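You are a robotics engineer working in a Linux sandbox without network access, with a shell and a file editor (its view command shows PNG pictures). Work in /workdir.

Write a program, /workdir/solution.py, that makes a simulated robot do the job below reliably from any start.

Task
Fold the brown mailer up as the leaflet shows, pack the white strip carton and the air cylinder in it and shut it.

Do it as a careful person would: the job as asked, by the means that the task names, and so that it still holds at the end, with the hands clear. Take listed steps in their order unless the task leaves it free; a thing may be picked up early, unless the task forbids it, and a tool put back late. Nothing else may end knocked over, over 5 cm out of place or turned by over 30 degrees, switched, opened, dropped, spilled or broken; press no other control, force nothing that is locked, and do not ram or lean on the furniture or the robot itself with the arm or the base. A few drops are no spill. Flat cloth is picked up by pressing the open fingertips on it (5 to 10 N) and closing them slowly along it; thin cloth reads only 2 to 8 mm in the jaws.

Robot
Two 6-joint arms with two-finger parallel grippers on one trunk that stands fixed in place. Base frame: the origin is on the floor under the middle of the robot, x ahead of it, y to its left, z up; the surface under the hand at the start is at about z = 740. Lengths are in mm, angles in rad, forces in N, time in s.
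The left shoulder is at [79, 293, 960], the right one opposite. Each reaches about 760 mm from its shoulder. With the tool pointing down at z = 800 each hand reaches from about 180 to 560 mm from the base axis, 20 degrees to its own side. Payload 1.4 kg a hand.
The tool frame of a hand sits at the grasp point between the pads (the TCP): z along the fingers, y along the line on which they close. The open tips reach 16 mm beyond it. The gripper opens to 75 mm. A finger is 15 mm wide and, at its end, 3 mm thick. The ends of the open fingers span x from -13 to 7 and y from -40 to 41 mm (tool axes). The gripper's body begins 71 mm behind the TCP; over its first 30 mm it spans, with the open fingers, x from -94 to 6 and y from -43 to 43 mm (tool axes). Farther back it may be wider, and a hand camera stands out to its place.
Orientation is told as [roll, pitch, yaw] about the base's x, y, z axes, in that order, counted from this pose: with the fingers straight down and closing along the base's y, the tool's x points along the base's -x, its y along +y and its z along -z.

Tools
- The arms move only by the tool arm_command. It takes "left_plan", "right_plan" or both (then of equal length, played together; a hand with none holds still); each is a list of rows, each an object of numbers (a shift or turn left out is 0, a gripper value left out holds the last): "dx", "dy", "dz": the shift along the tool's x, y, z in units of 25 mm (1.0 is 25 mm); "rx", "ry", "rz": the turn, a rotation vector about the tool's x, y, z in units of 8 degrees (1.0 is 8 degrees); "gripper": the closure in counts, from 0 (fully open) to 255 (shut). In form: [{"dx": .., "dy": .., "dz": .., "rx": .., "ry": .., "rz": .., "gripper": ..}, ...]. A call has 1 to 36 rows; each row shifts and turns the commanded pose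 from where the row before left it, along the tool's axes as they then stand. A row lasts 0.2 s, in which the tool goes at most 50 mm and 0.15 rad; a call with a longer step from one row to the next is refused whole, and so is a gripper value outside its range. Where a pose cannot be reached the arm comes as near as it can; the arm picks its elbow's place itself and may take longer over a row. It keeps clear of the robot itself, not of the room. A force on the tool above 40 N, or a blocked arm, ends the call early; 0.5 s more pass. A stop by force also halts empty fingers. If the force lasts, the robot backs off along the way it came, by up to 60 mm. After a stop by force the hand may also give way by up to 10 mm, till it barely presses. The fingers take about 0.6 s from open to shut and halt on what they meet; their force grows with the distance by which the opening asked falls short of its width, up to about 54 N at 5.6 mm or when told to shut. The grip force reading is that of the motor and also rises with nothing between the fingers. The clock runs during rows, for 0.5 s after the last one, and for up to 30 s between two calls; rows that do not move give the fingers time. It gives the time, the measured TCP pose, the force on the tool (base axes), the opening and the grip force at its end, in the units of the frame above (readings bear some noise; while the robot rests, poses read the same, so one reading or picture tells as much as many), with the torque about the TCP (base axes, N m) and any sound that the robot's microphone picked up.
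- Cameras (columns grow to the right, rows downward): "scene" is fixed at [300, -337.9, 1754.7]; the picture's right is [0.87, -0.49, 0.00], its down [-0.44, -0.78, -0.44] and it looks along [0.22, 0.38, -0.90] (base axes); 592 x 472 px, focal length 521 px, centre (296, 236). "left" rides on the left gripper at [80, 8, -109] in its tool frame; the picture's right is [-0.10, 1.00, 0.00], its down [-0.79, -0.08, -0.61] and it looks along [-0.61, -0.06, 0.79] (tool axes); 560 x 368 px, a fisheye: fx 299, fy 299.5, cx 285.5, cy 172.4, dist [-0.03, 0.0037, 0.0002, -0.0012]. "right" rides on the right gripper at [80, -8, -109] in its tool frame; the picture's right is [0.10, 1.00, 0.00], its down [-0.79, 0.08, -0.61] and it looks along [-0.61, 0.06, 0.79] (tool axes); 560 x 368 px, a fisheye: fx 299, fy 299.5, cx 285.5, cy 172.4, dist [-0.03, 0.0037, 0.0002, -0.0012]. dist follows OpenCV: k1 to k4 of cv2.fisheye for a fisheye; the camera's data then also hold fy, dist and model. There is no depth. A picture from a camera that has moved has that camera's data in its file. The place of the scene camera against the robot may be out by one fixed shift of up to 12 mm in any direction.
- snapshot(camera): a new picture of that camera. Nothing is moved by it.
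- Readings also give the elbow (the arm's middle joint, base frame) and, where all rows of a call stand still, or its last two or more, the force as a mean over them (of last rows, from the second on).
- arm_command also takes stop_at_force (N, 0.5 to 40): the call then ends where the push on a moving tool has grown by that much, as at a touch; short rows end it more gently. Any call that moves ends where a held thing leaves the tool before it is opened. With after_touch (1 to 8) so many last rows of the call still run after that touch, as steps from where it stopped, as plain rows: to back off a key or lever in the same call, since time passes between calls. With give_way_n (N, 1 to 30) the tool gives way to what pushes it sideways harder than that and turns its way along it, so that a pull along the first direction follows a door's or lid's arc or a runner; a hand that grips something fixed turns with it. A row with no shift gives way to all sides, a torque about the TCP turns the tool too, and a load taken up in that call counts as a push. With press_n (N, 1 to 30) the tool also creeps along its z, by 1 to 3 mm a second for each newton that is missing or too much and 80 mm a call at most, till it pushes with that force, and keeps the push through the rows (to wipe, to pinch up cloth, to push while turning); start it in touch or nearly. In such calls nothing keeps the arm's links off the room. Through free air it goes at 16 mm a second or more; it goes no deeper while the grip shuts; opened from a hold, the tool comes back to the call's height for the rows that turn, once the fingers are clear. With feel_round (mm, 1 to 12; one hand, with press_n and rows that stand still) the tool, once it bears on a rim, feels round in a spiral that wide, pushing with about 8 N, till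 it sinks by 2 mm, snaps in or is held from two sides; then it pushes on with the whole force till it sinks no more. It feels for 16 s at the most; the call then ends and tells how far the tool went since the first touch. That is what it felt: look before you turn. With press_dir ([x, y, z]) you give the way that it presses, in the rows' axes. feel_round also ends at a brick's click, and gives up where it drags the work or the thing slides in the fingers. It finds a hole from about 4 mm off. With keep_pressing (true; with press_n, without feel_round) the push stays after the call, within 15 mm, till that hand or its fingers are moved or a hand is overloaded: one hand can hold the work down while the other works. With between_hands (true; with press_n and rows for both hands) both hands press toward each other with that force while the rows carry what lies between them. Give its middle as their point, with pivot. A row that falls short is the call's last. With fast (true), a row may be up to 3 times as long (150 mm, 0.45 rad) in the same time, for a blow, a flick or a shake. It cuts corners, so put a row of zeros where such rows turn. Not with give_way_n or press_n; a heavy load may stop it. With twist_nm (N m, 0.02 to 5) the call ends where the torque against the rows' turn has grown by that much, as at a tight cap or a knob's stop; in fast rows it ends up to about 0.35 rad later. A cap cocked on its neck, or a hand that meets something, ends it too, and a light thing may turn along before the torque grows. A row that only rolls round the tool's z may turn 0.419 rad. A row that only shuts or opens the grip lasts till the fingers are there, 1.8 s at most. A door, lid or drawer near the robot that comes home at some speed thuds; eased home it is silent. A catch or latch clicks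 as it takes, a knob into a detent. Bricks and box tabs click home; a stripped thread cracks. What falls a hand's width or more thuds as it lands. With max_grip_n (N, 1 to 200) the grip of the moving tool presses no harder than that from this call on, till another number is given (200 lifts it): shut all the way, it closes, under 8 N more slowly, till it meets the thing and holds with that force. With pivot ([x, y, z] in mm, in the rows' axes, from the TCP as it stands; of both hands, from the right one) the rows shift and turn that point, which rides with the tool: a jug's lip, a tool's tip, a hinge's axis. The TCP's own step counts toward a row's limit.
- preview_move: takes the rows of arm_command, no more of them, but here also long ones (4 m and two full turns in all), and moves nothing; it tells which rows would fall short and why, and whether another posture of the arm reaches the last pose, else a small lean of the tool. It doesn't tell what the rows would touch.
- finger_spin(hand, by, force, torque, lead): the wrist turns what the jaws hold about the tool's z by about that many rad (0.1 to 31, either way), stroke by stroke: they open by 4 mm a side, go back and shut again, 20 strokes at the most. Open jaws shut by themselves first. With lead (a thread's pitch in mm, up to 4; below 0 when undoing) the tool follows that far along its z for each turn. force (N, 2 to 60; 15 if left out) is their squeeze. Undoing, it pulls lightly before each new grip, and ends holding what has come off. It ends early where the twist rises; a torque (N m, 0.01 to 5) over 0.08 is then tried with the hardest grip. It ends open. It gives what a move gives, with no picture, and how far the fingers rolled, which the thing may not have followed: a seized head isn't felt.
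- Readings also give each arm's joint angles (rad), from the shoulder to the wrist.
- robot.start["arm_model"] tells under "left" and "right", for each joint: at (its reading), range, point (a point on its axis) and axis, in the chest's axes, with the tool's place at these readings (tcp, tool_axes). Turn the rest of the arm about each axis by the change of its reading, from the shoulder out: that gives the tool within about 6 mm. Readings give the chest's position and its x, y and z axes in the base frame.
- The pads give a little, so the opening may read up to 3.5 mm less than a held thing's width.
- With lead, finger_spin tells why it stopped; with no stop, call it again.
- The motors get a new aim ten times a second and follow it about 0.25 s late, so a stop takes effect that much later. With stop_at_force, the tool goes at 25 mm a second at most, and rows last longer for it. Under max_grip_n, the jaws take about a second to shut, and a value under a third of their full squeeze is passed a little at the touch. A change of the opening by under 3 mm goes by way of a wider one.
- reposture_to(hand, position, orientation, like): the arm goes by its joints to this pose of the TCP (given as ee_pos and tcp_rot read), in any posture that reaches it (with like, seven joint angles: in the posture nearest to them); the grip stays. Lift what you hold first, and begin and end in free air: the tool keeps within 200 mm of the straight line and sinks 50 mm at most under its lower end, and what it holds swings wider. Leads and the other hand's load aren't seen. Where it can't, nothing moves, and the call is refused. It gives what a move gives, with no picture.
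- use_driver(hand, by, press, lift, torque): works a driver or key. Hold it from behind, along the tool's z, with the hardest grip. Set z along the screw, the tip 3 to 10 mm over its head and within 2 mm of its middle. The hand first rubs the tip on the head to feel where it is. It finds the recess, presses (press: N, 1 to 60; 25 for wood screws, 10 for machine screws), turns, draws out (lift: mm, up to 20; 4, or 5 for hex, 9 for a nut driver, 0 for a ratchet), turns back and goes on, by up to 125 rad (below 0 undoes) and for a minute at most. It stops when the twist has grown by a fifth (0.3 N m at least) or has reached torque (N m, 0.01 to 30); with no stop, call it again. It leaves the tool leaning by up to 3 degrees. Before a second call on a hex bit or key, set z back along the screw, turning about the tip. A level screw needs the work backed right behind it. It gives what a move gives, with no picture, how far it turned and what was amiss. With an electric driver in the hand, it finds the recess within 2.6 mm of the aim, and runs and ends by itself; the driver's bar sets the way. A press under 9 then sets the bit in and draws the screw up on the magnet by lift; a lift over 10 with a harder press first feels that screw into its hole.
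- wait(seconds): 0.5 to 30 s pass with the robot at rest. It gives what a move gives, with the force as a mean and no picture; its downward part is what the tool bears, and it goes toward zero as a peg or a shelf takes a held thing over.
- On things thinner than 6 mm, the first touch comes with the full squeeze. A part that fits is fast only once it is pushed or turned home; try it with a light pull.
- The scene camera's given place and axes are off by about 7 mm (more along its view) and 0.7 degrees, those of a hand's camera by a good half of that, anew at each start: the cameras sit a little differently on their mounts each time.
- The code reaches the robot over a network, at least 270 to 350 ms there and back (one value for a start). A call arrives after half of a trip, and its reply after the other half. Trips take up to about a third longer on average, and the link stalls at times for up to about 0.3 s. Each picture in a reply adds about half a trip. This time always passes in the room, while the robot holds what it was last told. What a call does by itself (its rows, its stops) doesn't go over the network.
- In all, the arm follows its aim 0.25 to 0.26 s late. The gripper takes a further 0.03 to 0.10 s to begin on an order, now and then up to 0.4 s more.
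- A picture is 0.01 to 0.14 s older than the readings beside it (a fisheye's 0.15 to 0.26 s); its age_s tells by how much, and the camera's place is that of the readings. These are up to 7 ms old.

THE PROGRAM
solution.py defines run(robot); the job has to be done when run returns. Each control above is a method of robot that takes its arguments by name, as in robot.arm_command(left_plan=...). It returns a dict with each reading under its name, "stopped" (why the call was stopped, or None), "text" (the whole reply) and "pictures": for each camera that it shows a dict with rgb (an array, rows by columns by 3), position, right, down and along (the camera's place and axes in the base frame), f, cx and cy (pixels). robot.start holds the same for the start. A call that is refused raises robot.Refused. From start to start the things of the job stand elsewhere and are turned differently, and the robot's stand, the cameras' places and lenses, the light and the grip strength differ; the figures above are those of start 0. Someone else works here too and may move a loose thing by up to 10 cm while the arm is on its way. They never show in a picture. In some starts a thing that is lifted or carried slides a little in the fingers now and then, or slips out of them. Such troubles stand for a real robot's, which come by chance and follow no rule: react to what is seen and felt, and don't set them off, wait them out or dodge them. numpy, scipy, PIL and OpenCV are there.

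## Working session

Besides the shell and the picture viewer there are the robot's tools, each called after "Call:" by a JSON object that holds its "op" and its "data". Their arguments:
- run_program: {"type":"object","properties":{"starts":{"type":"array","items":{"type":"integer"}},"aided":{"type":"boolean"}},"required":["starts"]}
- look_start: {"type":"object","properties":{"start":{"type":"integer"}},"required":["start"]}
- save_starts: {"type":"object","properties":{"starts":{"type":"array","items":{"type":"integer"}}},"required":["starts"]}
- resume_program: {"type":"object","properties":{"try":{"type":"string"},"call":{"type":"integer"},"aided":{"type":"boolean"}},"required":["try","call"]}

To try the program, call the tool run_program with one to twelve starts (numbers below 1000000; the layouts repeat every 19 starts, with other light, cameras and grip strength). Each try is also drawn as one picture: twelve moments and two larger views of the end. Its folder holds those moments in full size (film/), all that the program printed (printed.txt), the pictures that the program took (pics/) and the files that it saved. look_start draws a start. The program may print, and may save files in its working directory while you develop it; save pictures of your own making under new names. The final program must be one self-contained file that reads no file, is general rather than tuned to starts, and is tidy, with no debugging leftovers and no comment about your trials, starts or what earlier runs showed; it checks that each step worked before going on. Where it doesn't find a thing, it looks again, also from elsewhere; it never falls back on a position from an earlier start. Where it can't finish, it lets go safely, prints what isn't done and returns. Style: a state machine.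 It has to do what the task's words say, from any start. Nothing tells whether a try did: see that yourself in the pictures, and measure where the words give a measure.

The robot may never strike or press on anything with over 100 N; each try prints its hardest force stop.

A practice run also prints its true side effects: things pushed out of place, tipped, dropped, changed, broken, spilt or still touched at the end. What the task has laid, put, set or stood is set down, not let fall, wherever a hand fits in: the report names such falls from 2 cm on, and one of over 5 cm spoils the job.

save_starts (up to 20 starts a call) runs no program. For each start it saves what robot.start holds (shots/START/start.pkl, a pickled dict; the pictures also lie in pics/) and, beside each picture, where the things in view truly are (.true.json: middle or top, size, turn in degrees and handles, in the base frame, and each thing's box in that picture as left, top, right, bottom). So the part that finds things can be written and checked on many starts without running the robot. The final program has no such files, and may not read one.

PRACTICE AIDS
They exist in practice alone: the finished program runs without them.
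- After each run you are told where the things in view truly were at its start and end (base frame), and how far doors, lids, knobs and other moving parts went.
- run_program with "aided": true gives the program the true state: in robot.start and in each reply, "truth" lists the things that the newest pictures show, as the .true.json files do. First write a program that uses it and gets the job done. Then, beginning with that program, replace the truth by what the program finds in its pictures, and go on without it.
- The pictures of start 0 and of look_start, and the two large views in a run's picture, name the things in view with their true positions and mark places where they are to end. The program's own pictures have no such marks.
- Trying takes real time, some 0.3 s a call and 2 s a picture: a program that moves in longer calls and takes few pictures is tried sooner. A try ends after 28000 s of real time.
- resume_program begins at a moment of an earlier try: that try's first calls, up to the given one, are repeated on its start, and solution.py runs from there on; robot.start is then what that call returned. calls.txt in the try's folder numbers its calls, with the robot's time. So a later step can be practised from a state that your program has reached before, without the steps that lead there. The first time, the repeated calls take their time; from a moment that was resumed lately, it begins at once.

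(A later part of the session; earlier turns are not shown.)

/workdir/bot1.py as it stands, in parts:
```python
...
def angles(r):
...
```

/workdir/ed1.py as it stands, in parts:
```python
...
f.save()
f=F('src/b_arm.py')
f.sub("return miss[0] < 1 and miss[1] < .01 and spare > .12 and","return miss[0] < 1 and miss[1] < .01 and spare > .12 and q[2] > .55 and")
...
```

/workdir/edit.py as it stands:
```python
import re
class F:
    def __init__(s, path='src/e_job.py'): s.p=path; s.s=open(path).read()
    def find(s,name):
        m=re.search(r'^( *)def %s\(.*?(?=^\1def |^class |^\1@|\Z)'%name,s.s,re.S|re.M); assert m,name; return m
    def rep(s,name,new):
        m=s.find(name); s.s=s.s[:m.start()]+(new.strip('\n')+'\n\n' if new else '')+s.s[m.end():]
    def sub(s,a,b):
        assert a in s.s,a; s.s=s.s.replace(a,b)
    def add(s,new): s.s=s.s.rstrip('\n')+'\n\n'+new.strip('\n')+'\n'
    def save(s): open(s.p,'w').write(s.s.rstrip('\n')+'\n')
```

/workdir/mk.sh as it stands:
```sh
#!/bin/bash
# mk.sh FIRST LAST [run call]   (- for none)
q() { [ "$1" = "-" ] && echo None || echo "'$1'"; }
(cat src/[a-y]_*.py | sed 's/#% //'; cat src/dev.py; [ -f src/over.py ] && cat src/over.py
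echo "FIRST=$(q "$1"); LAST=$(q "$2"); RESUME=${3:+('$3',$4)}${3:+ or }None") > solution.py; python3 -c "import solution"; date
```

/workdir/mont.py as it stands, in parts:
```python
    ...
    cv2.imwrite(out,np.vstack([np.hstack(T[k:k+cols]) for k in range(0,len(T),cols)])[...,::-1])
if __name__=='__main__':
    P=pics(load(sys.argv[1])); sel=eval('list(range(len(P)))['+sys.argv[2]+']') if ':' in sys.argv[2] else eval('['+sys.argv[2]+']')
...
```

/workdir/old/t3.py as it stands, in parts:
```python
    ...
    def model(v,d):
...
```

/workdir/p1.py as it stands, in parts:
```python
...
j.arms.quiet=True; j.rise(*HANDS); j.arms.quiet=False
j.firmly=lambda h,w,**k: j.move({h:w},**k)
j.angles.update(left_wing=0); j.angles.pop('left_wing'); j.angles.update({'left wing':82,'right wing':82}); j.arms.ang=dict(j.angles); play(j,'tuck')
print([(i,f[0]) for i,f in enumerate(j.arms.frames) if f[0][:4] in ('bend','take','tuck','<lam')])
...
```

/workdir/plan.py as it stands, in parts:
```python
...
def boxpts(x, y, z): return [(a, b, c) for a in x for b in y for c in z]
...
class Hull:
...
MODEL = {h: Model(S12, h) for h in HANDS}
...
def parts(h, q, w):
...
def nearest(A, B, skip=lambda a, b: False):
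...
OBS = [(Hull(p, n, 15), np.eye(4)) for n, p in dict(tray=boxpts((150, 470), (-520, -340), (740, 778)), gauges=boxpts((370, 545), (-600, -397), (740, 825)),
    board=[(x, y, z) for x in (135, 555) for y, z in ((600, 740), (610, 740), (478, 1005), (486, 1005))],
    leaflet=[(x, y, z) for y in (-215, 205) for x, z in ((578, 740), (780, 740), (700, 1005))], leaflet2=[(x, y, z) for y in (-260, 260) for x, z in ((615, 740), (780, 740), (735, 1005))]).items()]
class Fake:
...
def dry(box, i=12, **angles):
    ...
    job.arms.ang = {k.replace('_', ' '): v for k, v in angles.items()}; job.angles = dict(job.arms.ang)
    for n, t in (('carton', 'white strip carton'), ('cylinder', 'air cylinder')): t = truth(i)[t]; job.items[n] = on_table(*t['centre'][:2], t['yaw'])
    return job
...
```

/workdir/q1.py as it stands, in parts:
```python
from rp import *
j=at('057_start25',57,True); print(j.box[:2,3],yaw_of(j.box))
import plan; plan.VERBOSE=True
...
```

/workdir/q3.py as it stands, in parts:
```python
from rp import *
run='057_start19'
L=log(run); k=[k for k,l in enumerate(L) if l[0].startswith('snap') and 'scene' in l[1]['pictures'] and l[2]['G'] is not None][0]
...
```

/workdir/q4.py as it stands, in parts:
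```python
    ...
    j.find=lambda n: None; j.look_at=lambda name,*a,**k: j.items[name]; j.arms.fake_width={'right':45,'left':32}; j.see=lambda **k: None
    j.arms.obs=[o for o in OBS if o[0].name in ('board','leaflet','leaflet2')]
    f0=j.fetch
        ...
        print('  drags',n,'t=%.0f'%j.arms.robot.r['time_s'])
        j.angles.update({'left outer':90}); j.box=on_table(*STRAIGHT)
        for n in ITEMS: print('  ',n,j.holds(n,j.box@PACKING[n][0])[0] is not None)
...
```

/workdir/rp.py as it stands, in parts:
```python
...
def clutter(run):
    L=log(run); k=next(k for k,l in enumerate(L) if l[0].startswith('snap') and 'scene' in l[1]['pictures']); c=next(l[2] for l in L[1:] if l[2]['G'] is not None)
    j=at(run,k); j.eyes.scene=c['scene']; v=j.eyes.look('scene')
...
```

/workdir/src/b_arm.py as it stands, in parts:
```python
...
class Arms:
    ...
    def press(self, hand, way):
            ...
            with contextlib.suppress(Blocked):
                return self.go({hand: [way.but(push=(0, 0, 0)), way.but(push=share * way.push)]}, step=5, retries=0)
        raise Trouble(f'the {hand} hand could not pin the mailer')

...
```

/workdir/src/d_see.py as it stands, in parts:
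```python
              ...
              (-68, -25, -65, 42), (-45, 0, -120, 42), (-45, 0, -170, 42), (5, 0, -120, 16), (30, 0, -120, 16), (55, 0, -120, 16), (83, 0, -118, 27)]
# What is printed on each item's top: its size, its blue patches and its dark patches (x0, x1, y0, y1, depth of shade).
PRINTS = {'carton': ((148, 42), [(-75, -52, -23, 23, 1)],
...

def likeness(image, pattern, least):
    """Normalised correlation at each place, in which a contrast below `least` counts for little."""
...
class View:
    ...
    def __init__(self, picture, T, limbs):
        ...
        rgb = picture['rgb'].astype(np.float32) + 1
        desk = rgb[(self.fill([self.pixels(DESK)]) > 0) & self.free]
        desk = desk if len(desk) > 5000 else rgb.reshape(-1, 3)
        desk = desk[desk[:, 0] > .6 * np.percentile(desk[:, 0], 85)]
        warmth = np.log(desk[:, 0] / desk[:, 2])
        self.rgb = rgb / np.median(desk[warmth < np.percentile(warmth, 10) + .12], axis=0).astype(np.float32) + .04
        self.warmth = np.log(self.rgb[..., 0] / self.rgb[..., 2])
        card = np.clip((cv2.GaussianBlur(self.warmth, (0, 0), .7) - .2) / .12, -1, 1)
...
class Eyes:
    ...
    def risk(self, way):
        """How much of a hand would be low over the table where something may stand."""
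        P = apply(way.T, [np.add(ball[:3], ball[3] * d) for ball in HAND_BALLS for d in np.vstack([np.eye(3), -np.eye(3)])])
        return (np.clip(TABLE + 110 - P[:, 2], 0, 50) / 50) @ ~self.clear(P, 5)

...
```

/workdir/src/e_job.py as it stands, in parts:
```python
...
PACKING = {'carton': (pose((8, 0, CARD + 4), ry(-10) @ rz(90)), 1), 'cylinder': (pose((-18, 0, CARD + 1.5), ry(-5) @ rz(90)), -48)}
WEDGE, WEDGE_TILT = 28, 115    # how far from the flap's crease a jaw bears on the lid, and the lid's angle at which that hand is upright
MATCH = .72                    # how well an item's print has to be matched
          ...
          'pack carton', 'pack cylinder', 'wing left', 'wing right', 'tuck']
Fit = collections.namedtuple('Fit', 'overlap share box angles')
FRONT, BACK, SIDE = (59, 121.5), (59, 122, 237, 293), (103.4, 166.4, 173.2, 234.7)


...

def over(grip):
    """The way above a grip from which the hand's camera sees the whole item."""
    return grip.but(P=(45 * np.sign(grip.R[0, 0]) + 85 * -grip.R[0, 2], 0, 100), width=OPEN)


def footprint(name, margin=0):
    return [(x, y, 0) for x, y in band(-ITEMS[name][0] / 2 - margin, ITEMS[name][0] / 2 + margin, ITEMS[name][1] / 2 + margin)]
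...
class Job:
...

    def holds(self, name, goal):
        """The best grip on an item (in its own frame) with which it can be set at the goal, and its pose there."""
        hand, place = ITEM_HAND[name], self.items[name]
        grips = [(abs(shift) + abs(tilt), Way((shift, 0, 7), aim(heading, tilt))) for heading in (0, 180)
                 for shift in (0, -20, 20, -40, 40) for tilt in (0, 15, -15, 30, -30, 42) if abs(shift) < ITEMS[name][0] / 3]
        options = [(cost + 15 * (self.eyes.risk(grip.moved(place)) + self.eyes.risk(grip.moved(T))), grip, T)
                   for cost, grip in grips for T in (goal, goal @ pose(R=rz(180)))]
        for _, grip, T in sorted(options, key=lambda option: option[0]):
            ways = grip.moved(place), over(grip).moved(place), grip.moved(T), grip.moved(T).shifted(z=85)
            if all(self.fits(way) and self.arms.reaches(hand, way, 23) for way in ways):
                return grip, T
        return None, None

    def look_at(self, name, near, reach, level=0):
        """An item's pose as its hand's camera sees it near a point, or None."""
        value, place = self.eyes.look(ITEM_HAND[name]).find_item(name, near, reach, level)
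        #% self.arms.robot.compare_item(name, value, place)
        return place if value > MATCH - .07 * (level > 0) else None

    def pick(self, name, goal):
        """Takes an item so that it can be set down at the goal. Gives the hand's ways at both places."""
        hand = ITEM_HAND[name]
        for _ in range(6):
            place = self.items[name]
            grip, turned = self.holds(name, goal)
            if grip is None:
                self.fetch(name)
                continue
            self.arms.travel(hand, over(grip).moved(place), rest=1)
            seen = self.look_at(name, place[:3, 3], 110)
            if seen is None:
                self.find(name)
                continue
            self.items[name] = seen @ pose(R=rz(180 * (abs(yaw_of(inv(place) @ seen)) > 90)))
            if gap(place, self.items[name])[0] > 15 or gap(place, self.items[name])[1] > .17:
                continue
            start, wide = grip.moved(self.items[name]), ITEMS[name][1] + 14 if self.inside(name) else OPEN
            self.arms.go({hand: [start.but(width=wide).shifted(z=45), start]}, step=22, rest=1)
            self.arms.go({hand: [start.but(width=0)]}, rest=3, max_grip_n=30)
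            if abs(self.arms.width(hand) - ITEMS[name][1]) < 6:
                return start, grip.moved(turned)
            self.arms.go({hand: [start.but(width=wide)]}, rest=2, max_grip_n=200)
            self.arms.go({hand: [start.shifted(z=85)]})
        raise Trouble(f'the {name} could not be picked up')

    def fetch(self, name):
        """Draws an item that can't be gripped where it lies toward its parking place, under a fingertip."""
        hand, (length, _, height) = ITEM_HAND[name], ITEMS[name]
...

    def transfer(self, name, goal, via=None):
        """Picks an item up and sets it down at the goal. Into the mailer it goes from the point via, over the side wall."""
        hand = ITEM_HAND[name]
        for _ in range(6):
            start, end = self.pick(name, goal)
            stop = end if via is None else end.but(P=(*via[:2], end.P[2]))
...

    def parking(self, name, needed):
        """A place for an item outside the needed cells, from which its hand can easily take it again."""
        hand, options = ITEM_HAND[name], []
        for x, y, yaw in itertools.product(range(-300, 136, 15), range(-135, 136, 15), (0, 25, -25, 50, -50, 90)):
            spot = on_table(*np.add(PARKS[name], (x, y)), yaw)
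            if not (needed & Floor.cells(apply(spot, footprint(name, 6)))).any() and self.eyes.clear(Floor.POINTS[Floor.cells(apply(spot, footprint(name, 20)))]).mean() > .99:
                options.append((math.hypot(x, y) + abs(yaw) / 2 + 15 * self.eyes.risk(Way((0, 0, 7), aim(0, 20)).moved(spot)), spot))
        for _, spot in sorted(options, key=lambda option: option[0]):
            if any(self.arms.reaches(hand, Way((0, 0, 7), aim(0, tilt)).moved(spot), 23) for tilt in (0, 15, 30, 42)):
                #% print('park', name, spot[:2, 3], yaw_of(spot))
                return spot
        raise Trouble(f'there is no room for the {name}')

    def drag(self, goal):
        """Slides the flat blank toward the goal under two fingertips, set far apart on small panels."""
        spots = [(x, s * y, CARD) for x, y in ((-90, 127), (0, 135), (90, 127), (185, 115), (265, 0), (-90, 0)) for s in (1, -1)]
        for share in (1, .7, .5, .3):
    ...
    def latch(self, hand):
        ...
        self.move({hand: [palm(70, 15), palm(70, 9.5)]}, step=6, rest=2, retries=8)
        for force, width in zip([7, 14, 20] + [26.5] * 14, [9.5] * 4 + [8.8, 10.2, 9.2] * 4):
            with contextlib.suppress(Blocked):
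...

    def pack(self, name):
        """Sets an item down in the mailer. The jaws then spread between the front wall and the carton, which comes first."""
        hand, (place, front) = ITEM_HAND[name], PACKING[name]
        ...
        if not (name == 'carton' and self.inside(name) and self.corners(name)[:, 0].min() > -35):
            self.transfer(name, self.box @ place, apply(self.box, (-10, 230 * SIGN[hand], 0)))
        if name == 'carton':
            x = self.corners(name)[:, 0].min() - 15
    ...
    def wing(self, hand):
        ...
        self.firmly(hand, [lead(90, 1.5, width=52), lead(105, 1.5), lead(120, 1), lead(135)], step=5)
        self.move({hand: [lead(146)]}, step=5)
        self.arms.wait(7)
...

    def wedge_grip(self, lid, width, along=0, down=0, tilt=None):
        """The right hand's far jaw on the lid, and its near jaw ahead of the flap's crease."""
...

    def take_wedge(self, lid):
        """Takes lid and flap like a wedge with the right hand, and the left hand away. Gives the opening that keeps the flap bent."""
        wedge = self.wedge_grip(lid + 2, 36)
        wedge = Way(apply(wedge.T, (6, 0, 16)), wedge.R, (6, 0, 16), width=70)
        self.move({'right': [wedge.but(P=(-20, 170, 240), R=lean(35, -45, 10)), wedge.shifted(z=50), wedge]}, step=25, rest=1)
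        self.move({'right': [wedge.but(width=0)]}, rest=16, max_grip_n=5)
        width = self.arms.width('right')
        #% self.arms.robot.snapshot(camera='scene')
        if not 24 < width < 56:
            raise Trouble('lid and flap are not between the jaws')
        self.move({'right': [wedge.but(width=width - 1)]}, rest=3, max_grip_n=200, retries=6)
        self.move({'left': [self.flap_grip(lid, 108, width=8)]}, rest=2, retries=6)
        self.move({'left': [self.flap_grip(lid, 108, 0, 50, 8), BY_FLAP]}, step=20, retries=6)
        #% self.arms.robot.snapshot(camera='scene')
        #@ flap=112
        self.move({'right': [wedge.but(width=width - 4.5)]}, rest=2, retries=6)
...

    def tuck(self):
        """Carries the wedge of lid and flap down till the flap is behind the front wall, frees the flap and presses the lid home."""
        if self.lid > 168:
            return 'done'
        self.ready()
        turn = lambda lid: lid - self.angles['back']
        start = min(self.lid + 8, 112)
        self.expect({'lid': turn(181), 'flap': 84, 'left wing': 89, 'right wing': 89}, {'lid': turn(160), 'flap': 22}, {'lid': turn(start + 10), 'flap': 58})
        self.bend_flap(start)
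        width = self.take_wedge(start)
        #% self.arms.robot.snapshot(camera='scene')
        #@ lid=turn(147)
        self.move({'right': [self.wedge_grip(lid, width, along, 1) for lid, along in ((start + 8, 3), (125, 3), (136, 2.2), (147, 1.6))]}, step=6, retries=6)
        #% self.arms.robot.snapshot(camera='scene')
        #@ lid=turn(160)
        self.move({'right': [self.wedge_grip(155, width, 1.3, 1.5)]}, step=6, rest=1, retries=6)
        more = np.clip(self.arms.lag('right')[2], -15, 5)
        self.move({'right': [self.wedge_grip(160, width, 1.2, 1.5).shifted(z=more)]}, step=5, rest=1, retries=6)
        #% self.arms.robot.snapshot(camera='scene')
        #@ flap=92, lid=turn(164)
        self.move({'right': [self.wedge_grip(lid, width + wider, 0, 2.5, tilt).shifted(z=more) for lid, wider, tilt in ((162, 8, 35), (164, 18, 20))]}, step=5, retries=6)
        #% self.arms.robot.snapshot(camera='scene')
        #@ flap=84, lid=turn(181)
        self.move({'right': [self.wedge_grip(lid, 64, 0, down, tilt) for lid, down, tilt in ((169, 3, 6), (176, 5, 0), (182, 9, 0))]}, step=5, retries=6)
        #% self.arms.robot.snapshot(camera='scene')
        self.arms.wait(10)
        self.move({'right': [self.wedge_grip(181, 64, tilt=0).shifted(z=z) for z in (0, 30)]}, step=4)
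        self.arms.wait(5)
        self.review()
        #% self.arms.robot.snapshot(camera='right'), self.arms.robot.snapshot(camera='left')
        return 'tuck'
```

View /workdir/pics/m.png

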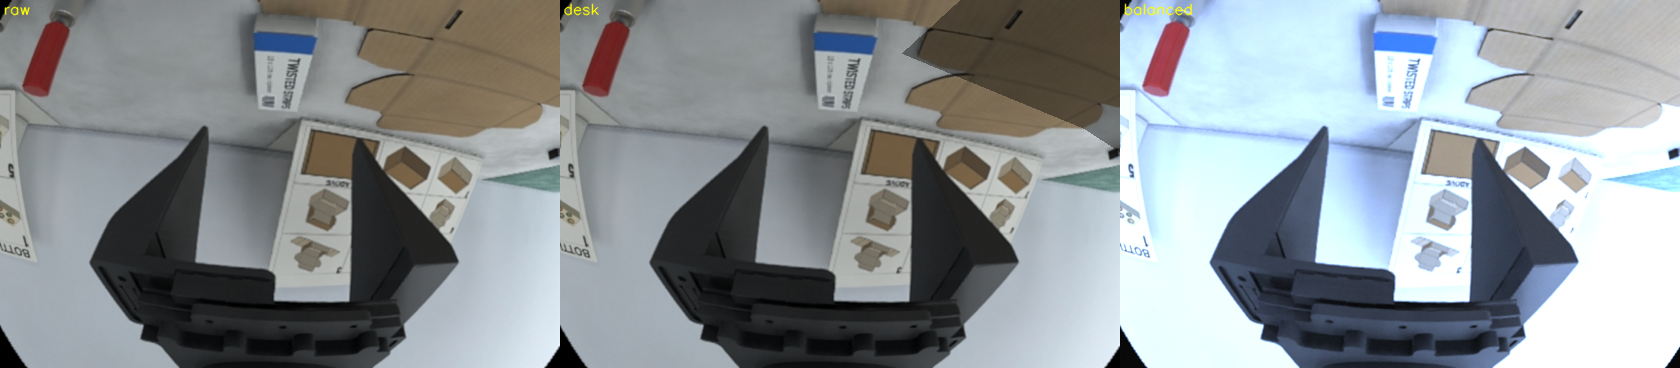

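```bash
cd /workdir && cat > e60.py <<'E'
from edit import F
d=F('src/d_see.py')
d.sub('''        desk = rgb[(self.fill([self.pixels(DESK)]) > 0) & self.free]
        desk = desk if len(desk) > 5000 else rgb.reshape(-1, 3)
        desk = desk[desk[:, 0] > .6 * np.percentile(desk[:, 0], 85)]
        warmth = np.log(desk[:, 0] / desk[:, 2])
        self.rgb = rgb / np.median(desk[warmth < np.percentile(warmth, 10) + .12], axis=0).astype(np.float32) + .04
''','''        desk, whole = rgb[(self.fill([self.pixels(DESK)]) > 0) & self.free], white(rgb.reshape(-1, 3))
        desk = white(desk) if len(desk) > 5000 else whole
        self.rgb = rgb / (desk if desk[0] / desk[2] < 1.2 * whole[0] / whole[2] else whole) + .04
''')
d.sub('''def likeness(''','''def white(pixels):
    """The colour of the bright pixels that are least brown."""
    pixels = pixels[pixels[:, 0] > .6 * np.percentile(pixels[:, 0], 85)]
    warmth = np.log(pixels[:, 0] / pixels[:, 2])
    return np.median(pixels[warmth < np.percentile(warmth, 10) + .12], axis=0).astype(np.float32)


def likeness(''')
d.save()
f=F()
f.rep('over','''
def over(grip):
    """The way above a grip from which the hand's camera sees the whole item."""
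    return grip.but(P=(45 * np.sign(grip.R[0, 0]) - 85 * grip.R[0, 2], -100 * grip.R[1, 2], 100), width=OPEN)

''')
f.sub('''Fit = collections.namedtuple('Fit', 'overlap share box angles')
''','''Fit = collections.namedtuple('Fit', 'overlap share box angles')
Hold = collections.namedtuple('Hold', 'cost grip end')
''')
f.rep('holds','''
    def holds(self, name, goal):
        """The easiest grip on an item (in its own frame) with which it can be set at the goal, and the hand's way there.

        A hand that is rolled to one side reaches farther that way. The item then settles square between the jaws.
        """
        hand, place, (length, width, _) = ITEM_HAND[name], self.items[name], ITEMS[name]
        most, side, options = length / 2 - 22, math.degrees(math.asin(11 / width)), []
        for heading, shift, tilt in itertools.product((0, 180), (0, -most / 2, most / 2, -most, most), (0, 15, -15, 30, -30, 42)):
            grip = Way((shift, 0, 7), aim(heading, tilt))
            takes = [(40 * abs(k) + 15 * self.eyes.risk(way.moved(place)), way) for k in (0, 1, -1) for way in [grip.but(R=rx(k * side) @ grip.R)]]
            ends = [(15 * self.eyes.risk(way), way) for turn in (0, 180) for way in [grip.moved(goal @ pose(R=rz(turn)))]]
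            options += [Hold(abs(shift) + abs(tilt) + a + b, take, end) for a, take in takes for b, end in ends]
        free = lambda *ways: all(self.fits(way) and self.arms.reaches(hand, way, 23) for way in ways)
        can_take = functools.cache(lambda grip: free(grip.moved(place), over(grip).moved(place)))
        can_end = functools.cache(lambda end: free(end, end.shifted(z=85)))
        return next((hold for hold in sorted(options, key=lambda hold: hold.cost) if can_take(hold.grip) and can_end(hold.end)), Hold(math.inf, None, None))
''')
f.rep('pick','''
    def pick(self, name, goal):
        """Takes an item so that it can be set down at the goal. Gives the hand's ways at both places."""
        hand, width = ITEM_HAND[name], ITEMS[name][1]
        for attempt in range(6):
            place = self.items[name]
            _, grip, end = self.holds(name, goal)
            if grip is None:
                raise Trouble(f'the {name} lies out of reach')
            self.arms.travel(hand, over(grip).moved(place), rest=1)
            seen = self.look_at(name, place[:3, 3], 110)
            if seen is not None:
                self.items[name] = seen @ pose(R=rz(180 * (abs(yaw_of(inv(place) @ seen)) > 90)))
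                if gap(place, self.items[name])[0] > 20 or gap(place, self.items[name])[1] > .17:
                    continue
            elif attempt % 3 < 2:
                self.find(name)
                continue
            start, wide = grip.moved(self.items[name]), width + 14 if self.inside(name) else width + 22 if abs(grip.R[1, 2]) > .1 else OPEN
            self.arms.go({hand: [start.but(width=wide).shifted(0, 0, 45), start]}, step=22, rest=1)
            self.arms.go({hand: [start.but(width=0)]}, rest=3, max_grip_n=30)
            if abs(self.arms.width(hand) - width) < 6:
                return start, end
            self.arms.go({hand: [start.but(width=wide)]}, rest=2, max_grip_n=200)
            self.arms.go({hand: [start.shifted(z=85)]})
            self.find(name)
        raise Trouble(f'the {name} could not be picked up')
''')
f.rep('fetch','')
f.rep('parking','''
    def parking(self, name, needed):
        """A place for an item outside the needed cells, to which its hand can bring it and from which it can easily take it again."""
        hand, options = ITEM_HAND[name], []
        for x, y, yaw in itertools.product(range(-300, 136, 15), range(-135, 136, 15), (0, 25, -25, 50, -50, 90)):
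            spot = on_table(*np.add(PARKS[name], (x, y)), yaw)
            if not (needed & Floor.cells(apply(spot, footprint(name, 6)))).any() and self.eyes.clear(Floor.POINTS[Floor.cells(apply(spot, footprint(name, 20)))]).mean() > .99:
                options.append((math.hypot(x, y) + abs(yaw) / 2 + 15 * self.eyes.risk(Way((0, 0, 7), aim(0, 20)).moved(spot)), spot))
        handy = ((cost, spot) for cost, spot in sorted(options, key=lambda option: option[0])
                 if any(self.arms.reaches(hand, Way((0, 0, 7), aim(0, tilt)).moved(spot), 23) for tilt in (0, 15, 30, 42)))
        cost, spot = min(((cost + self.holds(name, spot).cost, spot) for cost, spot in itertools.islice(handy, 6)), key=lambda option: option[0], default=(math.inf, None))
        if cost == math.inf:
            raise Trouble(f'the {name} can not be brought to a free place')
        #% print('park', name, spot[:2, 3], yaw_of(spot))
        return spot
''')
f.sub('''            self.transfer(name, self.box @ place, apply(self.box, (-10, 230 * SIGN[hand], 0)))
''','''            self.bring_near(name, self.box @ place)
            self.transfer(name, self.box @ place, apply(self.box, (-10, 230 * SIGN[hand], 0)))
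''')
f.sub('''    def pack(self, name):
''','''    def bring_near(self, name, goal):
        """Parks an item first if it can't be taken well with the grip that the goal needs."""
        cost = self.holds(name, goal).cost
        if cost > 80 and not self.inside(name):
            spot = self.parking(name, Floor.cells(WORK_AREA))
            if self.holds(name, spot).cost + 30 < cost:
                self.transfer(name, spot)

    def pack(self, name):
''')
f.sub("self.move({hand: [lead(146)]}, step=5)","self.move({hand: [lead(155)]}, step=5)")
f.sub("[26.5] * 14, [9.5] * 4 + [8.8, 10.2, 9.2] * 4","[26.5] * 22, [9.5] * 4 + [8.8, 10.2, 9.2] * 7")
f.save()
E
python3 e60.py && ./mk.sh - - && cat > q5.py <<'E'
"""grips over all layouts, with true obstacles"""
from rp import *
import time
RUNS=['057_start19','058_start39','058_start40','057_start22','058_start42','058_start43','057_start25','058_start45','057_start27','057_start28','057_start29','057_start30','058_start50','057_start32','058_start52','057_start34','057_start35','057_start36','057_start37']
def things(i):
    o=[]
    for n,t in truth(i).items():
        if n.startswith('brown') or n in('white strip carton','air cylinder') or 'size' not in t or 'centre' not in t or 'leaflet' in n or 'board' in n: continue
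        s=np.array(t['size'],float)/2
        if s.max()>200 or t['centre'][2]<735: continue
        o.append((Hull(boxpts((-s[0],s[0]),(-s[1],s[1]),(-s[2],s[2])),n[:12],8),pose(t['centre'],rz(t.get('yaw',0)))))
    return o
def setup(run):
    L=log(run); k=[k for k,l in enumerate(L) if l[0].startswith('snap') and 'scene' in l[1]['pictures'] and l[2]['G'] is not None][0]
    j=at(run,k,True); j.eyes.clutter=clutter(run); v=j.eyes.look('scene'); j.overview=lambda: v
    for n in ITEMS: j.find(n)
    return j,L[k][2]['G']
def text(j,n,H,obs,G):
    if H.grip is None: return 'NONE'
    h=ITEM_HAND[n]; g=H.grip; w=g.moved(inv(G)@j.items[n]); q=MODEL[h].solve(w,EASY_JOINTS)[0]
    return 'c%.0f s%.0f t%.0f r%.0f cl%s'%(H.cost,g.P[0],np.degrees(np.arcsin(g.R[0,2])),np.degrees(np.arcsin(g.R[1,2])),nearest(parts(h,q,70),obs)[::2])
if __name__=='__main__':
  for i in eval(sys.argv[1]):
    j,G=setup(RUNS[i]); obs=things(i)+[o for o in OBS if o[0].name in ('board','leaflet','leaflet2')]
    j.angles.update({'left outer':90}); j.box=on_table(*STRAIGHT)
    for n in ITEMS:
        t=time.time(); D=j.holds(n,j.box@PACKING[n][0]); o=[i,n[:3],'direct',text(j,n,D,obs,G)]
        try:
            spot=j.parking(n,Floor.cells(WORK_AREA)); o+=['| park',text(j,n,j.holds(n,spot),obs,G)]; j.items[n]=spot; o+=['| then c%.0f'%j.holds(n,j.box@PACKING[n][0]).cost]
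        except Trouble as e: o+=[e]
        print(*o,'%.0fs'%(time.time()-t))
E
(python3 q5.py 'range(10)' > /tmp/a.txt 2>&1 & python3 q5.py 'range(10,19)' > /tmp/b.txt 2>&1; wait); cat /tmp/a.txt /tmp/b.txt
```

```text
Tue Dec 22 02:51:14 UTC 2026
0 car direct c30 s0 t30 r0 cl(-18.1, 'leaflet2') | park c53 s0 t30 r0 cl(-18.1, 'leaflet2') | then c16 9s
0 cyl direct c0 s0 t0 r0 cl(24.8, 'leaflet2') | park c16 s0 t15 r0 cl(40.0, 'board') | then c0 5s
1 car direct c22 s0 t15 r0 cl(33.3, 'leaflet2') | park c23 s0 t15 r0 cl(33.3, 'leaflet2') | then c16 4s
1 cyl direct c0 s0 t0 r0 cl(-1.0, 'leaflet2') | park c16 s0 t-15 r0 cl(10.4, 'leaflet') | then c0 4s
2 car direct c19 s0 t-15 r0 cl(23.3, 'leaflet') | park c21 s0 t-15 r0 cl(23.3, 'leaflet') | then c17 3s
2 cyl direct c0 s0 t0 r0 cl(40.0, 'board') | park c20 s0 t0 r0 cl(40.0, 'board') | then c20 5s
3 car direct c0 s0 t0 r0 cl(40.0, 'board') | park c15 s0 t15 r0 cl(40.0, 'board') | then c15 4s
3 cyl direct NONE the cylinder can not be brought to a free place 14s
4 car direct c0 s0 t0 r0 cl(30.7, 'leaflet') | park c15 s0 t15 r0 cl(28.6, 'leaflet') | then c15 4s
4 cyl direct c0 s0 t0 r0 cl(40.0, 'board') | park c15 s0 t15 r0 cl(40.0, 'board') | then c0 4s
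5 car direct c40 s0 t0 r-14 cl(37.0, 'leaflet2') | park c70 s0 t15 r-14 cl(17.5, 'leaflet') | then c15 10s
5 cyl direct c0 s0 t0 r0 cl(40.0, 'board') | park c31 s0 t15 r0 cl(40.0, 'board') | then c24 5s
6 car direct c0 s0 t0 r0 cl(40.0, 'board') | park c30 s0 t-15 r0 cl(40.0, 'board') | then c20 3s
6 cyl direct c0 s0 t0 r0 cl(40.0, 'board') | park c0 s0 t0 r0 cl(40.0, 'board') | then c0 4s
7 car direct c39 s0 t0 r0 cl(17.5, 'leaflet') | park c141 s-53 t15 r0 cl(16.4, 'leaflet') | then c117 3s
7 cyl direct c0 s0 t0 r0 cl(6.7, 'leaflet') | park c38 s0 t-30 r0 cl(6.6, 'leaflet') | then c38 6s
8 car direct c30 s0 t-30 r0 cl(-57.0, 'leaflet2') | park c40 s0 t-30 r0 cl(-57.0, 'leaflet2') | then c16 13s
8 cyl direct c40 s0 t0 r-20 cl(-30.2, 'leaflet2') | park c55 s0 t15 r-19 cl(-26.8, 'leaflet2') | then c15 8s
9 car direct c15 s0 t-15 r0 cl(-19.4, 'leaflet') | park c16 s0 t-15 r0 cl(-19.4, 'leaflet') | then c16 4s
9 cyl direct c0 s0 t0 r0 cl(36.3, 'board') | park c16 s0 t-15 r0 cl(28.3, 'board') | then c0 4s
10 car direct c30 s0 t30 r0 cl(40.0, 'board') | park c30 s0 t30 r0 cl(40.0, 'board') | then c15 5s
10 cyl direct c16 s0 t-15 r0 cl(-16.3, 'leaflet') | park c38 s0 t-15 r0 cl(-16.3, 'leaflet') | then c37 9s
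11 car direct c35 s0 t0 r0 cl(40.0, 'board') | park c44 s26 t-15 r0 cl(40.0, 'board') | then c15 4s
11 cyl direct c0 s0 t0 r0 cl(34.5, 'leaflet') | park c31 s0 t15 r0 cl(40.0, 'board') | then c31 6s
12 car direct c0 s0 t0 r0 cl(40.0, 'board') | park c15 s0 t15 r0 cl(40.0, 'board') | then c15 4s
12 cyl direct c0 s0 t0 r0 cl(40.0, 'board') | park c15 s0 t-15 r0 cl(40.0, 'board') | then c15 4s
13 car direct c0 s0 t0 r0 cl(35.8, 'leaflet') | park c15 s0 t15 r0 cl(40.0, 'board') | then c15 4s
13 cyl direct c68 s0 t0 r-20 cl(40.0, 'board') | park c84 s0 t-15 r-19 cl(40.0, 'board') | then c7 3s
14 car direct c70 s0 t30 r-12 cl(19.7, 'red plug gau') | park c79 s0 t30 r-12 cl(19.7, 'red plug gau') | then c0 14s
14 cyl direct c42 s0 t-30 r0 cl(40.0, 'board') | park c67 s0 t-15 r0 cl(40.0, 'board') | then c24 6s
15 car direct c0 s0 t0 r0 cl(27.0, 'leaflet') | park c21 s0 t15 r0 cl(18.6, 'red plug gau') | then c15 3s
15 cyl direct c0 s0 t0 r0 cl(40.0, 'board') | park c15 s0 t15 r0 cl(40.0, 'board') | then c0 4s
16 car direct c7 s0 t0 r0 cl(5.7, 'leaflet2') | park c15 s0 t-15 r0 cl(25.3, 'leaflet2') | then c15 3s
16 cyl direct c22 s0 t0 r0 cl(40.0, 'board') | park c52 s17 t0 r0 cl(40.0, 'board') | then c7 4s
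17 car direct c7 s0 t0 r0 cl(15.4, 'red plug gau') | park c17 s0 t-15 r0 cl(14.3, 'red plug gau') | then c7 3s
17 cyl direct c0 s0 t0 r0 cl(40.0, 'board') | park c25 s0 t15 r0 cl(40.0, 'board') | then c7 4s
18 car direct c15 s0 t15 r0 cl(25.4, 'leaflet2') | park c15 s0 t15 r0 cl(25.4, 'leaflet2') | then c15 3s
18 cyl direct c0 s0 t0 r0 cl(40.0, 'board') | park c31 s0 t15 r0 cl(40.0, 'board') | then c24 5s
```

```bash
cd /workdir && python3 - <<'E'
from q5 import *
j,G=setup(RUNS[3]); n='cylinder'; place=j.items[n]; print(place[:2,3],yaw_of(place)); m=j.arms.model['left']
for heading in (0,180):
  for tilt in (0,15,-15,30,-30):
    for shift in (0,34.5):
        g=Way((shift,0,7),aim(heading,tilt)); o=[]
        for w in (g.moved(place),over(g).moved(place)):
            q,miss=m.solve(w,EASY_JOINTS); sp=np.minimum(q-m.chain.lo,m.chain.hi-q)
            o.append('%s miss%.0f sp%.2f(q%d) x%.0f'%(j.arms.reaches('left',w,23),miss[0],sp.min(),sp.argmin()+1,apply(w.T,HAND_CORNERS)[:,0].min()))
        print(heading,tilt,shift,*o,sep=' | ')
E
```

```text
[253.6 367.3] -18.499999999999993
0 | 0 | 0 | False miss0 sp0.58(q3) x157 | False miss0 sp0.60(q3) x114
0 | 0 | 34.5 | False miss0 sp0.71(q3) x190 | False miss0 sp0.60(q3) x114
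0 | 15 | 0 | False miss0 sp0.36(q3) x127 | False miss0 sp0.43(q3) x64
0 | 15 | 34.5 | False miss0 sp0.47(q3) x160 | False miss0 sp0.43(q3) x64
0 | -15 | 0 | False miss0 sp0.82(q3) x193 | False miss0 sp0.60(q4) x171
0 | -15 | 34.5 | True miss0 sp0.88(q4) x225 | False miss0 sp0.60(q4) x171
0 | 30 | 0 | False miss0 sp0.17(q3) x106 | False miss0 sp0.35(q3) x23
0 | 30 | 34.5 | False miss0 sp0.25(q3) x139 | False miss0 sp0.35(q3) x23
0 | -30 | 0 | True miss0 sp0.69(q4) x232 | True miss0 sp0.39(q4) x230
0 | -30 | 34.5 | True miss0 sp0.59(q4) x265 | True miss0 sp0.39(q4) x230
180 | 0 | 0 | False miss1 sp0.03(q6) x151 | False miss2 sp0.03(q6) x193
180 | 0 | 34.5 | False miss2 sp0.03(q6) x183 | False miss2 sp0.03(q6) x193
180 | 15 | 0 | False miss2 sp0.03(q6) x171 | False miss2 sp0.03(q6) x235
180 | 15 | 34.5 | False miss2 sp0.03(q6) x204 | False miss2 sp0.03(q6) x235
180 | -15 | 0 | False miss0 sp0.03(q6) x136 | False miss1 sp0.03(q6) x158
180 | -15 | 34.5 | False miss1 sp0.03(q6) x169 | False miss1 sp0.03(q6) x158
180 | 30 | 0 | False miss2 sp0.03(q6) x197 | False miss3 sp0.03(q6) x280
180 | 30 | 34.5 | False miss2 sp0.03(q6) x229 | False miss3 sp0.03(q6) x280
180 | -30 | 0 | False miss0 sp0.06(q3) x109 | False miss0 sp0.17(q6) x112
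180 | -30 | 34.5 | False miss0 sp0.03(q6) x142 | False miss0 sp0.17(q6) x112
```

```bash
cd /workdir && cat > e61.py <<'E'
from edit import F
f=F()
f.sub("'cost grip end')","'cost grip end goal')")
f.rep('holds','''
    def holds(self, name, goals):
        """The easiest grip on an item (in its own frame), with the hand's way at one of the goals, which are (cost, pose) each.

        A hand that is rolled to one side reaches farther that way. The item then settles square between the jaws.
        """
        hand, place, (length, width, _) = ITEM_HAND[name], self.items[name], ITEMS[name]
        shifts, side = (length / 2 - 22) * np.linspace(-1, 1, 5), math.degrees(math.asin(11 / width))
        free = lambda *ways: all(self.fits(way) and self.arms.reaches(hand, way, 23) for way in ways)
        takes = [(abs(shift) + abs(tilt) + 40 * abs(k) + self.eyes.risk(rolled.moved(place)), square, rolled)
                 for heading, shift, tilt, k in itertools.product((0, 180), shifts, (0, 15, -15, 30, -30, 42), (0, 1, -1))
                 for square in [Way((shift, 0, 7), aim(heading, tilt))] for rolled in [square.but(R=rx(k * side) @ square.R)]]
        best = Hold(math.inf, None, None, None)
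        for cost, square, rolled in sorted(takes, key=cheapest):
            if cost < best.cost and free(rolled.moved(place), over(rolled).moved(place)):
                holds = [Hold(cost + more + self.eyes.risk(end), rolled, end, goal) for more, goal in goals if cost + more < best.cost
                         for turn in (0, 180) for end in [square.moved(goal @ pose(R=rz(turn)))]]
                best = next((hold for hold in sorted(holds, key=cheapest) if hold.cost < best.cost and free(hold.end, hold.end.shifted(z=85))), best)
        return best
''')
f.sub('''def over(grip):''','''def cheapest(option):
    return option[0]


def over(grip):''')
f.sub('''    def pick(self, name, goal):
        """Takes an item so that it can be set down at the goal. Gives the hand's ways at both places."""''','''    def pick(self, name, goals):
        """Takes an item so that it can be set down at one of the goals. Gives the hand's ways at both places, and that goal."""''')
f.sub("_, grip, end = self.holds(name, goal)","_, grip, end, goal = self.holds(name, goals)")
f.sub("return start, end\n","return start, end, goal\n")
f.sub('''    def transfer(self, name, goal, via=None):
        """Picks an item up and sets it down at the goal.''','''    def transfer(self, name, goals, via=None):
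        """Picks an item up and sets it down at one of the goals.''')
f.sub("start, end = self.pick(name, goal)","start, end, goal = self.pick(name, goals)")
f.rep('parking','''
    def parking(self, name, needed):
        """Places for an item outside the needed cells from which its hand can easily take it again, as (cost, pose)."""
        hand, options = ITEM_HAND[name], []
        for x, y, yaw in itertools.product(range(-300, 136, 15), range(-135, 136, 15), (0, 25, -25, 50, -50, 90)):
            spot = on_table(*np.add(PARKS[name], (x, y)), yaw)
            if not (needed & Floor.cells(apply(spot, footprint(name, 6)))).any() and self.eyes.clear(Floor.POINTS[Floor.cells(apply(spot, footprint(name, 20)))]).mean() > .99:
                options.append((math.hypot(x, y) / 2 + abs(yaw) / 4 + self.eyes.risk(Way((0, 0, 7), aim(0, 20)).moved(spot)), spot))
        handy = lambda spot: any(self.arms.reaches(hand, Way((0, 0, 7), aim(0, tilt)).moved(spot), 23) for tilt in (0, 15, 30, 42))
        return list(itertools.islice((option for option in sorted(options, key=cheapest) if handy(option[1])), 150))
''')
f.rep('bring_near','''
    def bring_near(self, name, goals):
        """Parks an item first if it can't be taken well with the grip that the goals need."""
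        cost = self.holds(name, goals).cost
        if cost > 80 and not self.inside(name):
            spots = self.parking(name, Floor.cells(WORK_AREA))
            if self.holds(name, spots).cost + 20 < cost:
                self.transfer(name, spots)
''')
f.sub('''            self.bring_near(name, self.box @ place)
            self.transfer(name, self.box @ place, apply''','''            goals = [(0, self.box @ place)]
            self.bring_near(name, goals)
            self.transfer(name, goals, apply''')
f.save()
d=F('src/d_see.py')
d.sub('''"""How much of a hand would be low over the table where something may stand."""''','''"""A cost for how much of a hand would be low over the table where something may stand."""''')
d.sub("return (np.clip(TABLE + 110 - P[:, 2], 0, 50) / 50) @","return .3 * np.clip(TABLE + 110 - P[:, 2], 0, 50) @")
d.sub("P = apply(way.T, [np.add(ball[:3], ball[3] * d) for ball in HAND_BALLS for d in np.vstack([np.eye(3), -np.eye(3)])])","P = apply(way.T, HAND_SKIN)")
d.sub("# What is printed on","HAND_SKIN = np.array([np.add(ball[:3], ball[3] * d) for ball in HAND_BALLS for d in np.vstack([np.eye(3), -np.eye(3)])])\n# What is printed on")
d.save()
E
python3 e61.py && ./mk.sh - - && python3 - <<'E'
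s=open('q5.py').read()
s=s.replace("j.holds(n,j.box@PACKING[n][0])","j.holds(n,[(0,j.box@PACKING[n][0])])").replace("o+=['| park',text(j,n,j.holds(n,spot),obs,G)]; j.items[n]=spot;","P=j.holds(n,spot); o+=['| park',len(spot),text(j,n,P,obs,G),P.goal[:2,3],round(yaw_of(P.goal))]; j.items[n]=P.goal;")
s=s.replace("obs=things(i)+[o for o in OBS if o[0].name in ('board','leaflet','leaflet2')]","obs=things(i)")
open('q5.py','w').write(s)
E
(python3 q5.py '[0,3,5,7,8]' > /tmp/a.txt 2>&1 & python3 q5.py '[10,13,14,16,11]' > /tmp/b.txt 2>&1; wait); cat /tmp/a.txt /tmp/b.txt; python3 -c "
from lib0 import truth
for i in (0,8,9,10):
  print(i,[(n,t.get('centre'),t.get('size'),t.get('yaw')) for n,t in truth(i).items() if 'leaf' in n or 'sheet' in n])"
```

```text
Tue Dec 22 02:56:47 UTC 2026
0 car direct c30 s0 t30 r0 cl(40.0, 'green plug g') | park 150 c74 s0 t30 r0 cl(40.0, 'green plug g') [ 615. -345.] -25 | then c15 13s
0 cyl direct c0 s0 t0 r0 cl(40.0, 'green plug g') | park 150 c17 s0 t0 r0 cl(40.0, 'green plug g') [520. 370.] 0 | then c0 4s
3 car direct c0 s0 t0 r0 cl(40.0, 'green plug g') | park 150 c32 s0 t15 r0 cl(40.0, 'green plug g') [ 570. -315.] 25 | then c15 8s
3 cyl direct NONE | park 150 c68 s0 t-30 r0 cl(40.0, 'green plug g') [520. 370.] -50 | then c0 7s
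5 car direct c40 s0 t0 r-14 cl(40.0, 'green plug g') | park 150 c78 s0 t0 r-14 cl(40.0, 'green plug g') [ 510. -360.] 0 | then c0 21s
5 cyl direct c0 s0 t0 r0 cl(40.0, 'green plug g') | park 150 c71 s0 t15 r0 cl(40.0, 'green plug g') [565. 325.] -25 | then c24 20s
7 car direct c39 s0 t0 r0 cl(40.0, 'green plug g') | park 3 c343 s26 t42 r0 cl(40.0, 'green plug g') [ 630. -330.] -25 | then c129 4s
7 cyl direct c0 s0 t0 r0 cl(40.0, 'green plug g') | park 150 c100 s0 t-30 r0 cl(40.0, 'green plug g') [640. 250.] 0 | then c30 30s
8 car direct c30 s0 t-30 r0 cl(40.0, 'red plug gau') | park 150 c61 s0 t-30 r0 cl(40.0, 'red plug gau') [ 615. -315.] 0 | then c15 8s
8 cyl direct c40 s0 t0 r-20 cl(40.0, 'red plug gau') | park 150 c61 s0 t15 r-19 cl(40.0, 'red plug gau') [535. 340.] -25 | then c15 8s
10 car direct c30 s0 t30 r0 cl(40.0, 'red plug gau') | park 150 c44 s0 t30 r0 cl(40.0, 'red plug gau') [ 555. -315.] 25 | then c15 7s
10 cyl direct c16 s0 t-15 r0 cl(40.0, 'red plug gau') | park 145 c108 s0 t-15 r0 cl(40.0, 'red plug gau') [580. 310.] -50 | then c37 18s
13 car direct c0 s0 t0 r0 cl(99, '') | park 150 c29 s0 t15 r0 cl(99, '') [ 555. -315.] 25 | then c15 6s
13 cyl direct c68 s0 t0 r-20 cl(99, '') | park 150 c93 s0 t-15 r-19 cl(99, '') [535. 340.] -25 | then c7 5s
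14 car direct c70 s0 t30 r-12 cl(19.7, 'red plug gau') | park 150 c91 s0 t30 r-12 cl(19.7, 'red plug gau') [ 585. -330.] 0 | then c15 10s
14 cyl direct c42 s0 t-30 r0 cl(40.0, 'green plug g') | park 150 c96 s0 t-30 r0 cl(40.0, 'green plug g') [610. 325.] 0 | then c23 16s
16 car direct c7 s0 t0 r0 cl(40.0, 'green plug g') | park 150 c29 s0 t-15 r0 cl(40.0, 'green plug g') [ 555. -315.] 25 | then c15 7s
16 cyl direct c22 s0 t0 r0 cl(40.0, 'green plug g') | park 150 c72 s17 t0 r0 cl(40.0, 'green plug g') [535. 340.] -25 | then c7 11s
11 car direct c35 s0 t0 r0 cl(99, '') | park 150 c57 s26 t-15 r0 cl(99, '') [ 555. -315.] 25 | then c15 6s
11 cyl direct c0 s0 t0 r0 cl(99, '') | park 146 c96 s0 t30 r0 cl(99, '') [640. 265.] 0 | then c30 25s
0 []
8 [('leaflet', [345.0, 611.0, 873.0], [420.0, 193.0, 265.0], 180.0)]
9 [('leaflet', [345.0, 661.0, 873.0], [420.0, 193.0, 265.0], 180.0)]
10 [('leaflet', [345.0, 511.0, 873.0], [420.0, 193.0, 265.0], 180.0)]
```

```bash
cd /workdir && cat > e62.py <<'E'
from edit import F
f=F()
f.rep('firmly','''
    def firmly(self, hand, ways, axes=(1, 1, 1), more=(0, 0, 0), **how):
        """Takes a hand through ways one by one, and makes up for how far it is held back along the axes.

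        Gives what it adds to the ways by then, and how far the hand still is from the last one.
        """
        for way in ways:
            self.move({hand: [way.shifted(*more)]}, **how)
            short = self.arms.lag(hand) @ self.frame[:3, :3] * (1, SIGN[hand], 1) - more
            more = np.clip(more + .7 * short * axes, -20, 20)
        return more, short
''')
f.rep('take_wedge','''
    def take_wedge(self, lid):
        """Takes lid and flap like a wedge with the right hand, and the left hand away. The jaws then bend the flap on till it can't slide out."""
        wedge = lambda width: self.wedge_grip(lid + 4, width, 4, 1)
        wide = Way(apply(wedge(42).T, (6, 0, 16)), wedge(42).R, (6, 0, 16), width=70)
        self.move({'right': [wide.but(P=(-20, 170, 240), R=lean(35, -45, 10)), wide.shifted(z=50), wide]}, step=25, rest=1)
        self.move({'right': [wedge(42)]}, rest=3, retries=6)
        self.move({'left': [self.flap_grip(lid, 108, width=8)]}, rest=2, retries=6)
        self.move({'left': [self.flap_grip(lid, 108, 0, 50, 8), BY_FLAP]}, step=20, retries=6)
        #@ flap=126
        _, short = self.firmly('right', [wedge(width) for width in (36, 30, WEDGE_WIDTH)], (0, 0, 1), rest=2, retries=6)
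        #% self.arms.robot.snapshot(camera='scene')
        if short[2] < -12:
            raise Trouble('lid and flap are not between the jaws')
''')
f.sub("WEDGE, WEDGE_TILT = 28, 115    # how far from the flap's crease a jaw bears on the lid, and the lid's angle at which that hand is upright",
"""WEDGE, WEDGE_WIDTH = 28, 24    # how far from the flap's crease a jaw bears on the lid, and the opening that holds the flap bent
WEDGE_TILT = 115               # the lid's angle at which that hand is upright""")
f.sub("def wedge_grip(self, lid, width, along=0","def wedge_grip(self, lid, width=WEDGE_WIDTH, along=0")
f.rep('tuck','''
    def tuck(self):
        """Carries the wedge of lid and flap down till the flap is behind the front wall, frees the flap and presses the lid home."""
        if self.lid > 168:
            return 'done'
        if self.lid > 140:
            raise Trouble('the flap lies outside the front wall')
        self.ready()
        turn = lambda lid: lid - self.angles['back']
        start = min(self.lid + 8, 108)
        bent = {'lid': 13, 'flap': 58}
        self.expect(bent)
        self.bend_flap(start)
        self.angles.update(bent)
        self.take_wedge(start)
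        self.expect({'lid': turn(181), 'flap': 84, 'left wing': 89, 'right wing': 89}, {'lid': turn(160), 'flap': 22})
        #@ lid=turn(147)
        self.move({'right': [self.wedge_grip(lid, along=along, down=1.5) for lid, along in ((start + 12, 3), (125, 2.2), (136, 1.4), (147, .8))]}, step=6, retries=6)
        #% self.arms.robot.snapshot(camera='scene')
        #@ lid=turn(160)
        more, short = self.firmly('right', [self.wedge_grip(lid, along=.6, down=1.5) for lid in (154, 158, 160)], (0, 0, 1), step=5, rest=1, retries=6)
        if short[2] < -20:
            _, short = self.firmly('right', [self.wedge_grip(160, along=2, down=4)], (0, 0, 1), more, step=5, rest=3, retries=6)
        if short[2] < -20:
            raise Trouble('the wings do not go in')
        #% self.arms.robot.snapshot(camera='scene')
        #@ flap=92, lid=turn(164)
        self.move({'right': [self.wedge_grip(lid, width, 0, 2.5, tilt).shifted(z=max(more[2], -15)) for lid, width, tilt in ((162, 33, 35), (164, 43, 20))]}, step=5, retries=6)
        #% self.arms.robot.snapshot(camera='scene')
        #@ flap=84, lid=turn(181)
        self.move({'right': [self.wedge_grip(lid, 64, 0, down, tilt) for lid, down, tilt in ((169, 3, 6), (176, 5, 0), (182, 9, 0))]}, step=5, retries=6)
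        self.arms.wait(10)
        self.move({'right': [self.wedge_grip(181, 64, tilt=0).shifted(z=z) for z in (0, 30)]}, step=4)
        self.arms.wait(5)
        self.review()
        return 'tuck'
''')
f.save()
b=F('src/b_arm.py')
b.sub('''                return self.go({hand: [way.but(push=(0, 0, 0)), way.but(push=share * way.push)]}, step=5, retries=0)''','''                return self.go({hand: [way.but(push=(0, 0, 0)), way.but(push=share * way.push)]}, step=5, retries=1)''')
b.save()
E
python3 e62.py && ./mk.sh - - && python3 - <<'E'
s=open('p1.py').read()
s=s.replace("j.firmly=lambda h,w,**k: j.move({h:w},**k)\n","")
open('p1.py','w').write(s)
E
python3 p1.py '[7,10,14,15]'; grep -n -B6 -A3 "TROUBLE" runs/058_start44/trace.txt | grep -v "see 0" | head -14 | cut -c1-250
```

```text
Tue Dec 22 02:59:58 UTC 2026
== tuck 4
 1   9.0 bend_flap:3  l-q5=0.17 l-jump=0.36
 2  10.3 bend_flap:4  l-q5=0.19
 3  17.2 bend_flap:7  l-box=4(finger+/left wing) MISS left (0, 6) l-q4=0.03
 4  21.7 take_wedg:4  l-box=4(finger+/left wing)
 5  23.6 take_wedg:5  l-box=4(finger+/left wing) r-box=3(finger-/lid)
 6  25.3 take_wedg:6  l-box=4(finger+/left wing) r-box=3(finger-/lid) MISS left (0, 6) l-q4=0.03
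 7  30.2 take_wedg:7  r-box=3(finger-/lid) MISS left (0, 6) l-q4=0.03 l-jump=0.39
 8  31.7 take_wedg:9  r-box=3(finger-/lid)
 9  33.2 take_wedg:9  r-box=3(finger-/lid)
10  34.7 take_wedg:9  r-box=3(finger-/lid)
11  38.2 tuck:16      r-box=5(finger-/lid)
12  39.9 tuck:19      r-box=4(finger+/lid)
13  41.4 tuck:19      r-box=3(finger+/flap)
== tuck 70
[(1, 'bend_flap:3'), (2, 'bend_flap:4'), (3, 'bend_flap:7'), (4, 'take_wedg:4'), (5, 'take_wedg:5'), (6, 'take_wedg:6'), (7, 'take_wedg:7'), (8, 'take_wedg:9'), (9, 'take_wedg:9'), (10, 'take_wedg:9'), (11, 'tuck:16'), (12, 'tuck:19'), (13, 'tuck:19'), (14, 'tuck:19'), (15, 'tuck:26'), (16, 'tuck:29'), (17, 'tuck:31')]
267-208 roll_side:23 l(24,69,51)d(-7,4,-6)F(-1,4,2)w35 Li=129
268-209 roll_side:23 l(26,73,45)d(-7,5,-2)F(1,-1,-0)w30g4 M(385,4,0.4 t0 z1) Li=130 Lt=14 stopped: stopped in row 2 (left hand): the held thing left the tool; the commanded pose is now the measured one
269-210 roll_side:23 r(-14,-7,3)d(-11,-7,-6)F(1,3,15)w0 M(385,3,0.3)
270-211 roll_side:23 l(26,73,45)d(-9,2,-4)F(-3,4,5)w30 M(385,3,0.2)
271-212 roll_side:23 l(28,79,39)d(-10,6,-0)F(-0,1,1)w23g5 M(385,4,0.5) Li=125 Lt=30 stopped: stopped in row 2 (left hand): the held thing left the tool; the commanded pose is now the measured one
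272-213 roll_side:23 r(-14,-7,3)d(-4,1,0)F(-1,0,1)w0 M(385,6,0.3) Li=126 Lt=26 stopped: stopped in row 2 (left hand): the held thing left the tool; the commanded pose is now the measured one
273:TROUBLE 213 roll_side left a move was cut short (stopped in row 2 (left hand): the held thing left the tool; the commanded pose [('roll_side', 1555), ('firmly', 938), ('move', 929)]
274-roll_side left: a move was cut short (stopped in row 2 (left hand): the held thing left the tool; the commanded pose is now the measured one)
275-214 let_go:6 l(-9,103,72)d(0,1,-1)F(1,-1,-0)w75 M(379,2,3.9) B=79 LBe=87 LFe=88 Li=77 Lo=59 Lt=11
276-215 let_go:6 r(-28,-21,45)d(-2,1,-2)F(2,2,-2)w0 Lo=58
--
491-387 bend_flap:4 l(55,73,219)d(-0,1,-2)F(0,0,-0)w2 M(395,18,5.0 t0 z1) lid=7
492-388 bend_flap:7 l(7,73,156)d(-1,1,-0)F(-1,2,5)w3 M(404,18,1.0) flap=100 LFe=90 Lo=90 lid=24
493-389 take_wedg:4 r(27,0,153)d(1,3,1)F(1,0,1)w70 M(404,18,0.7) B=86 F=83
```

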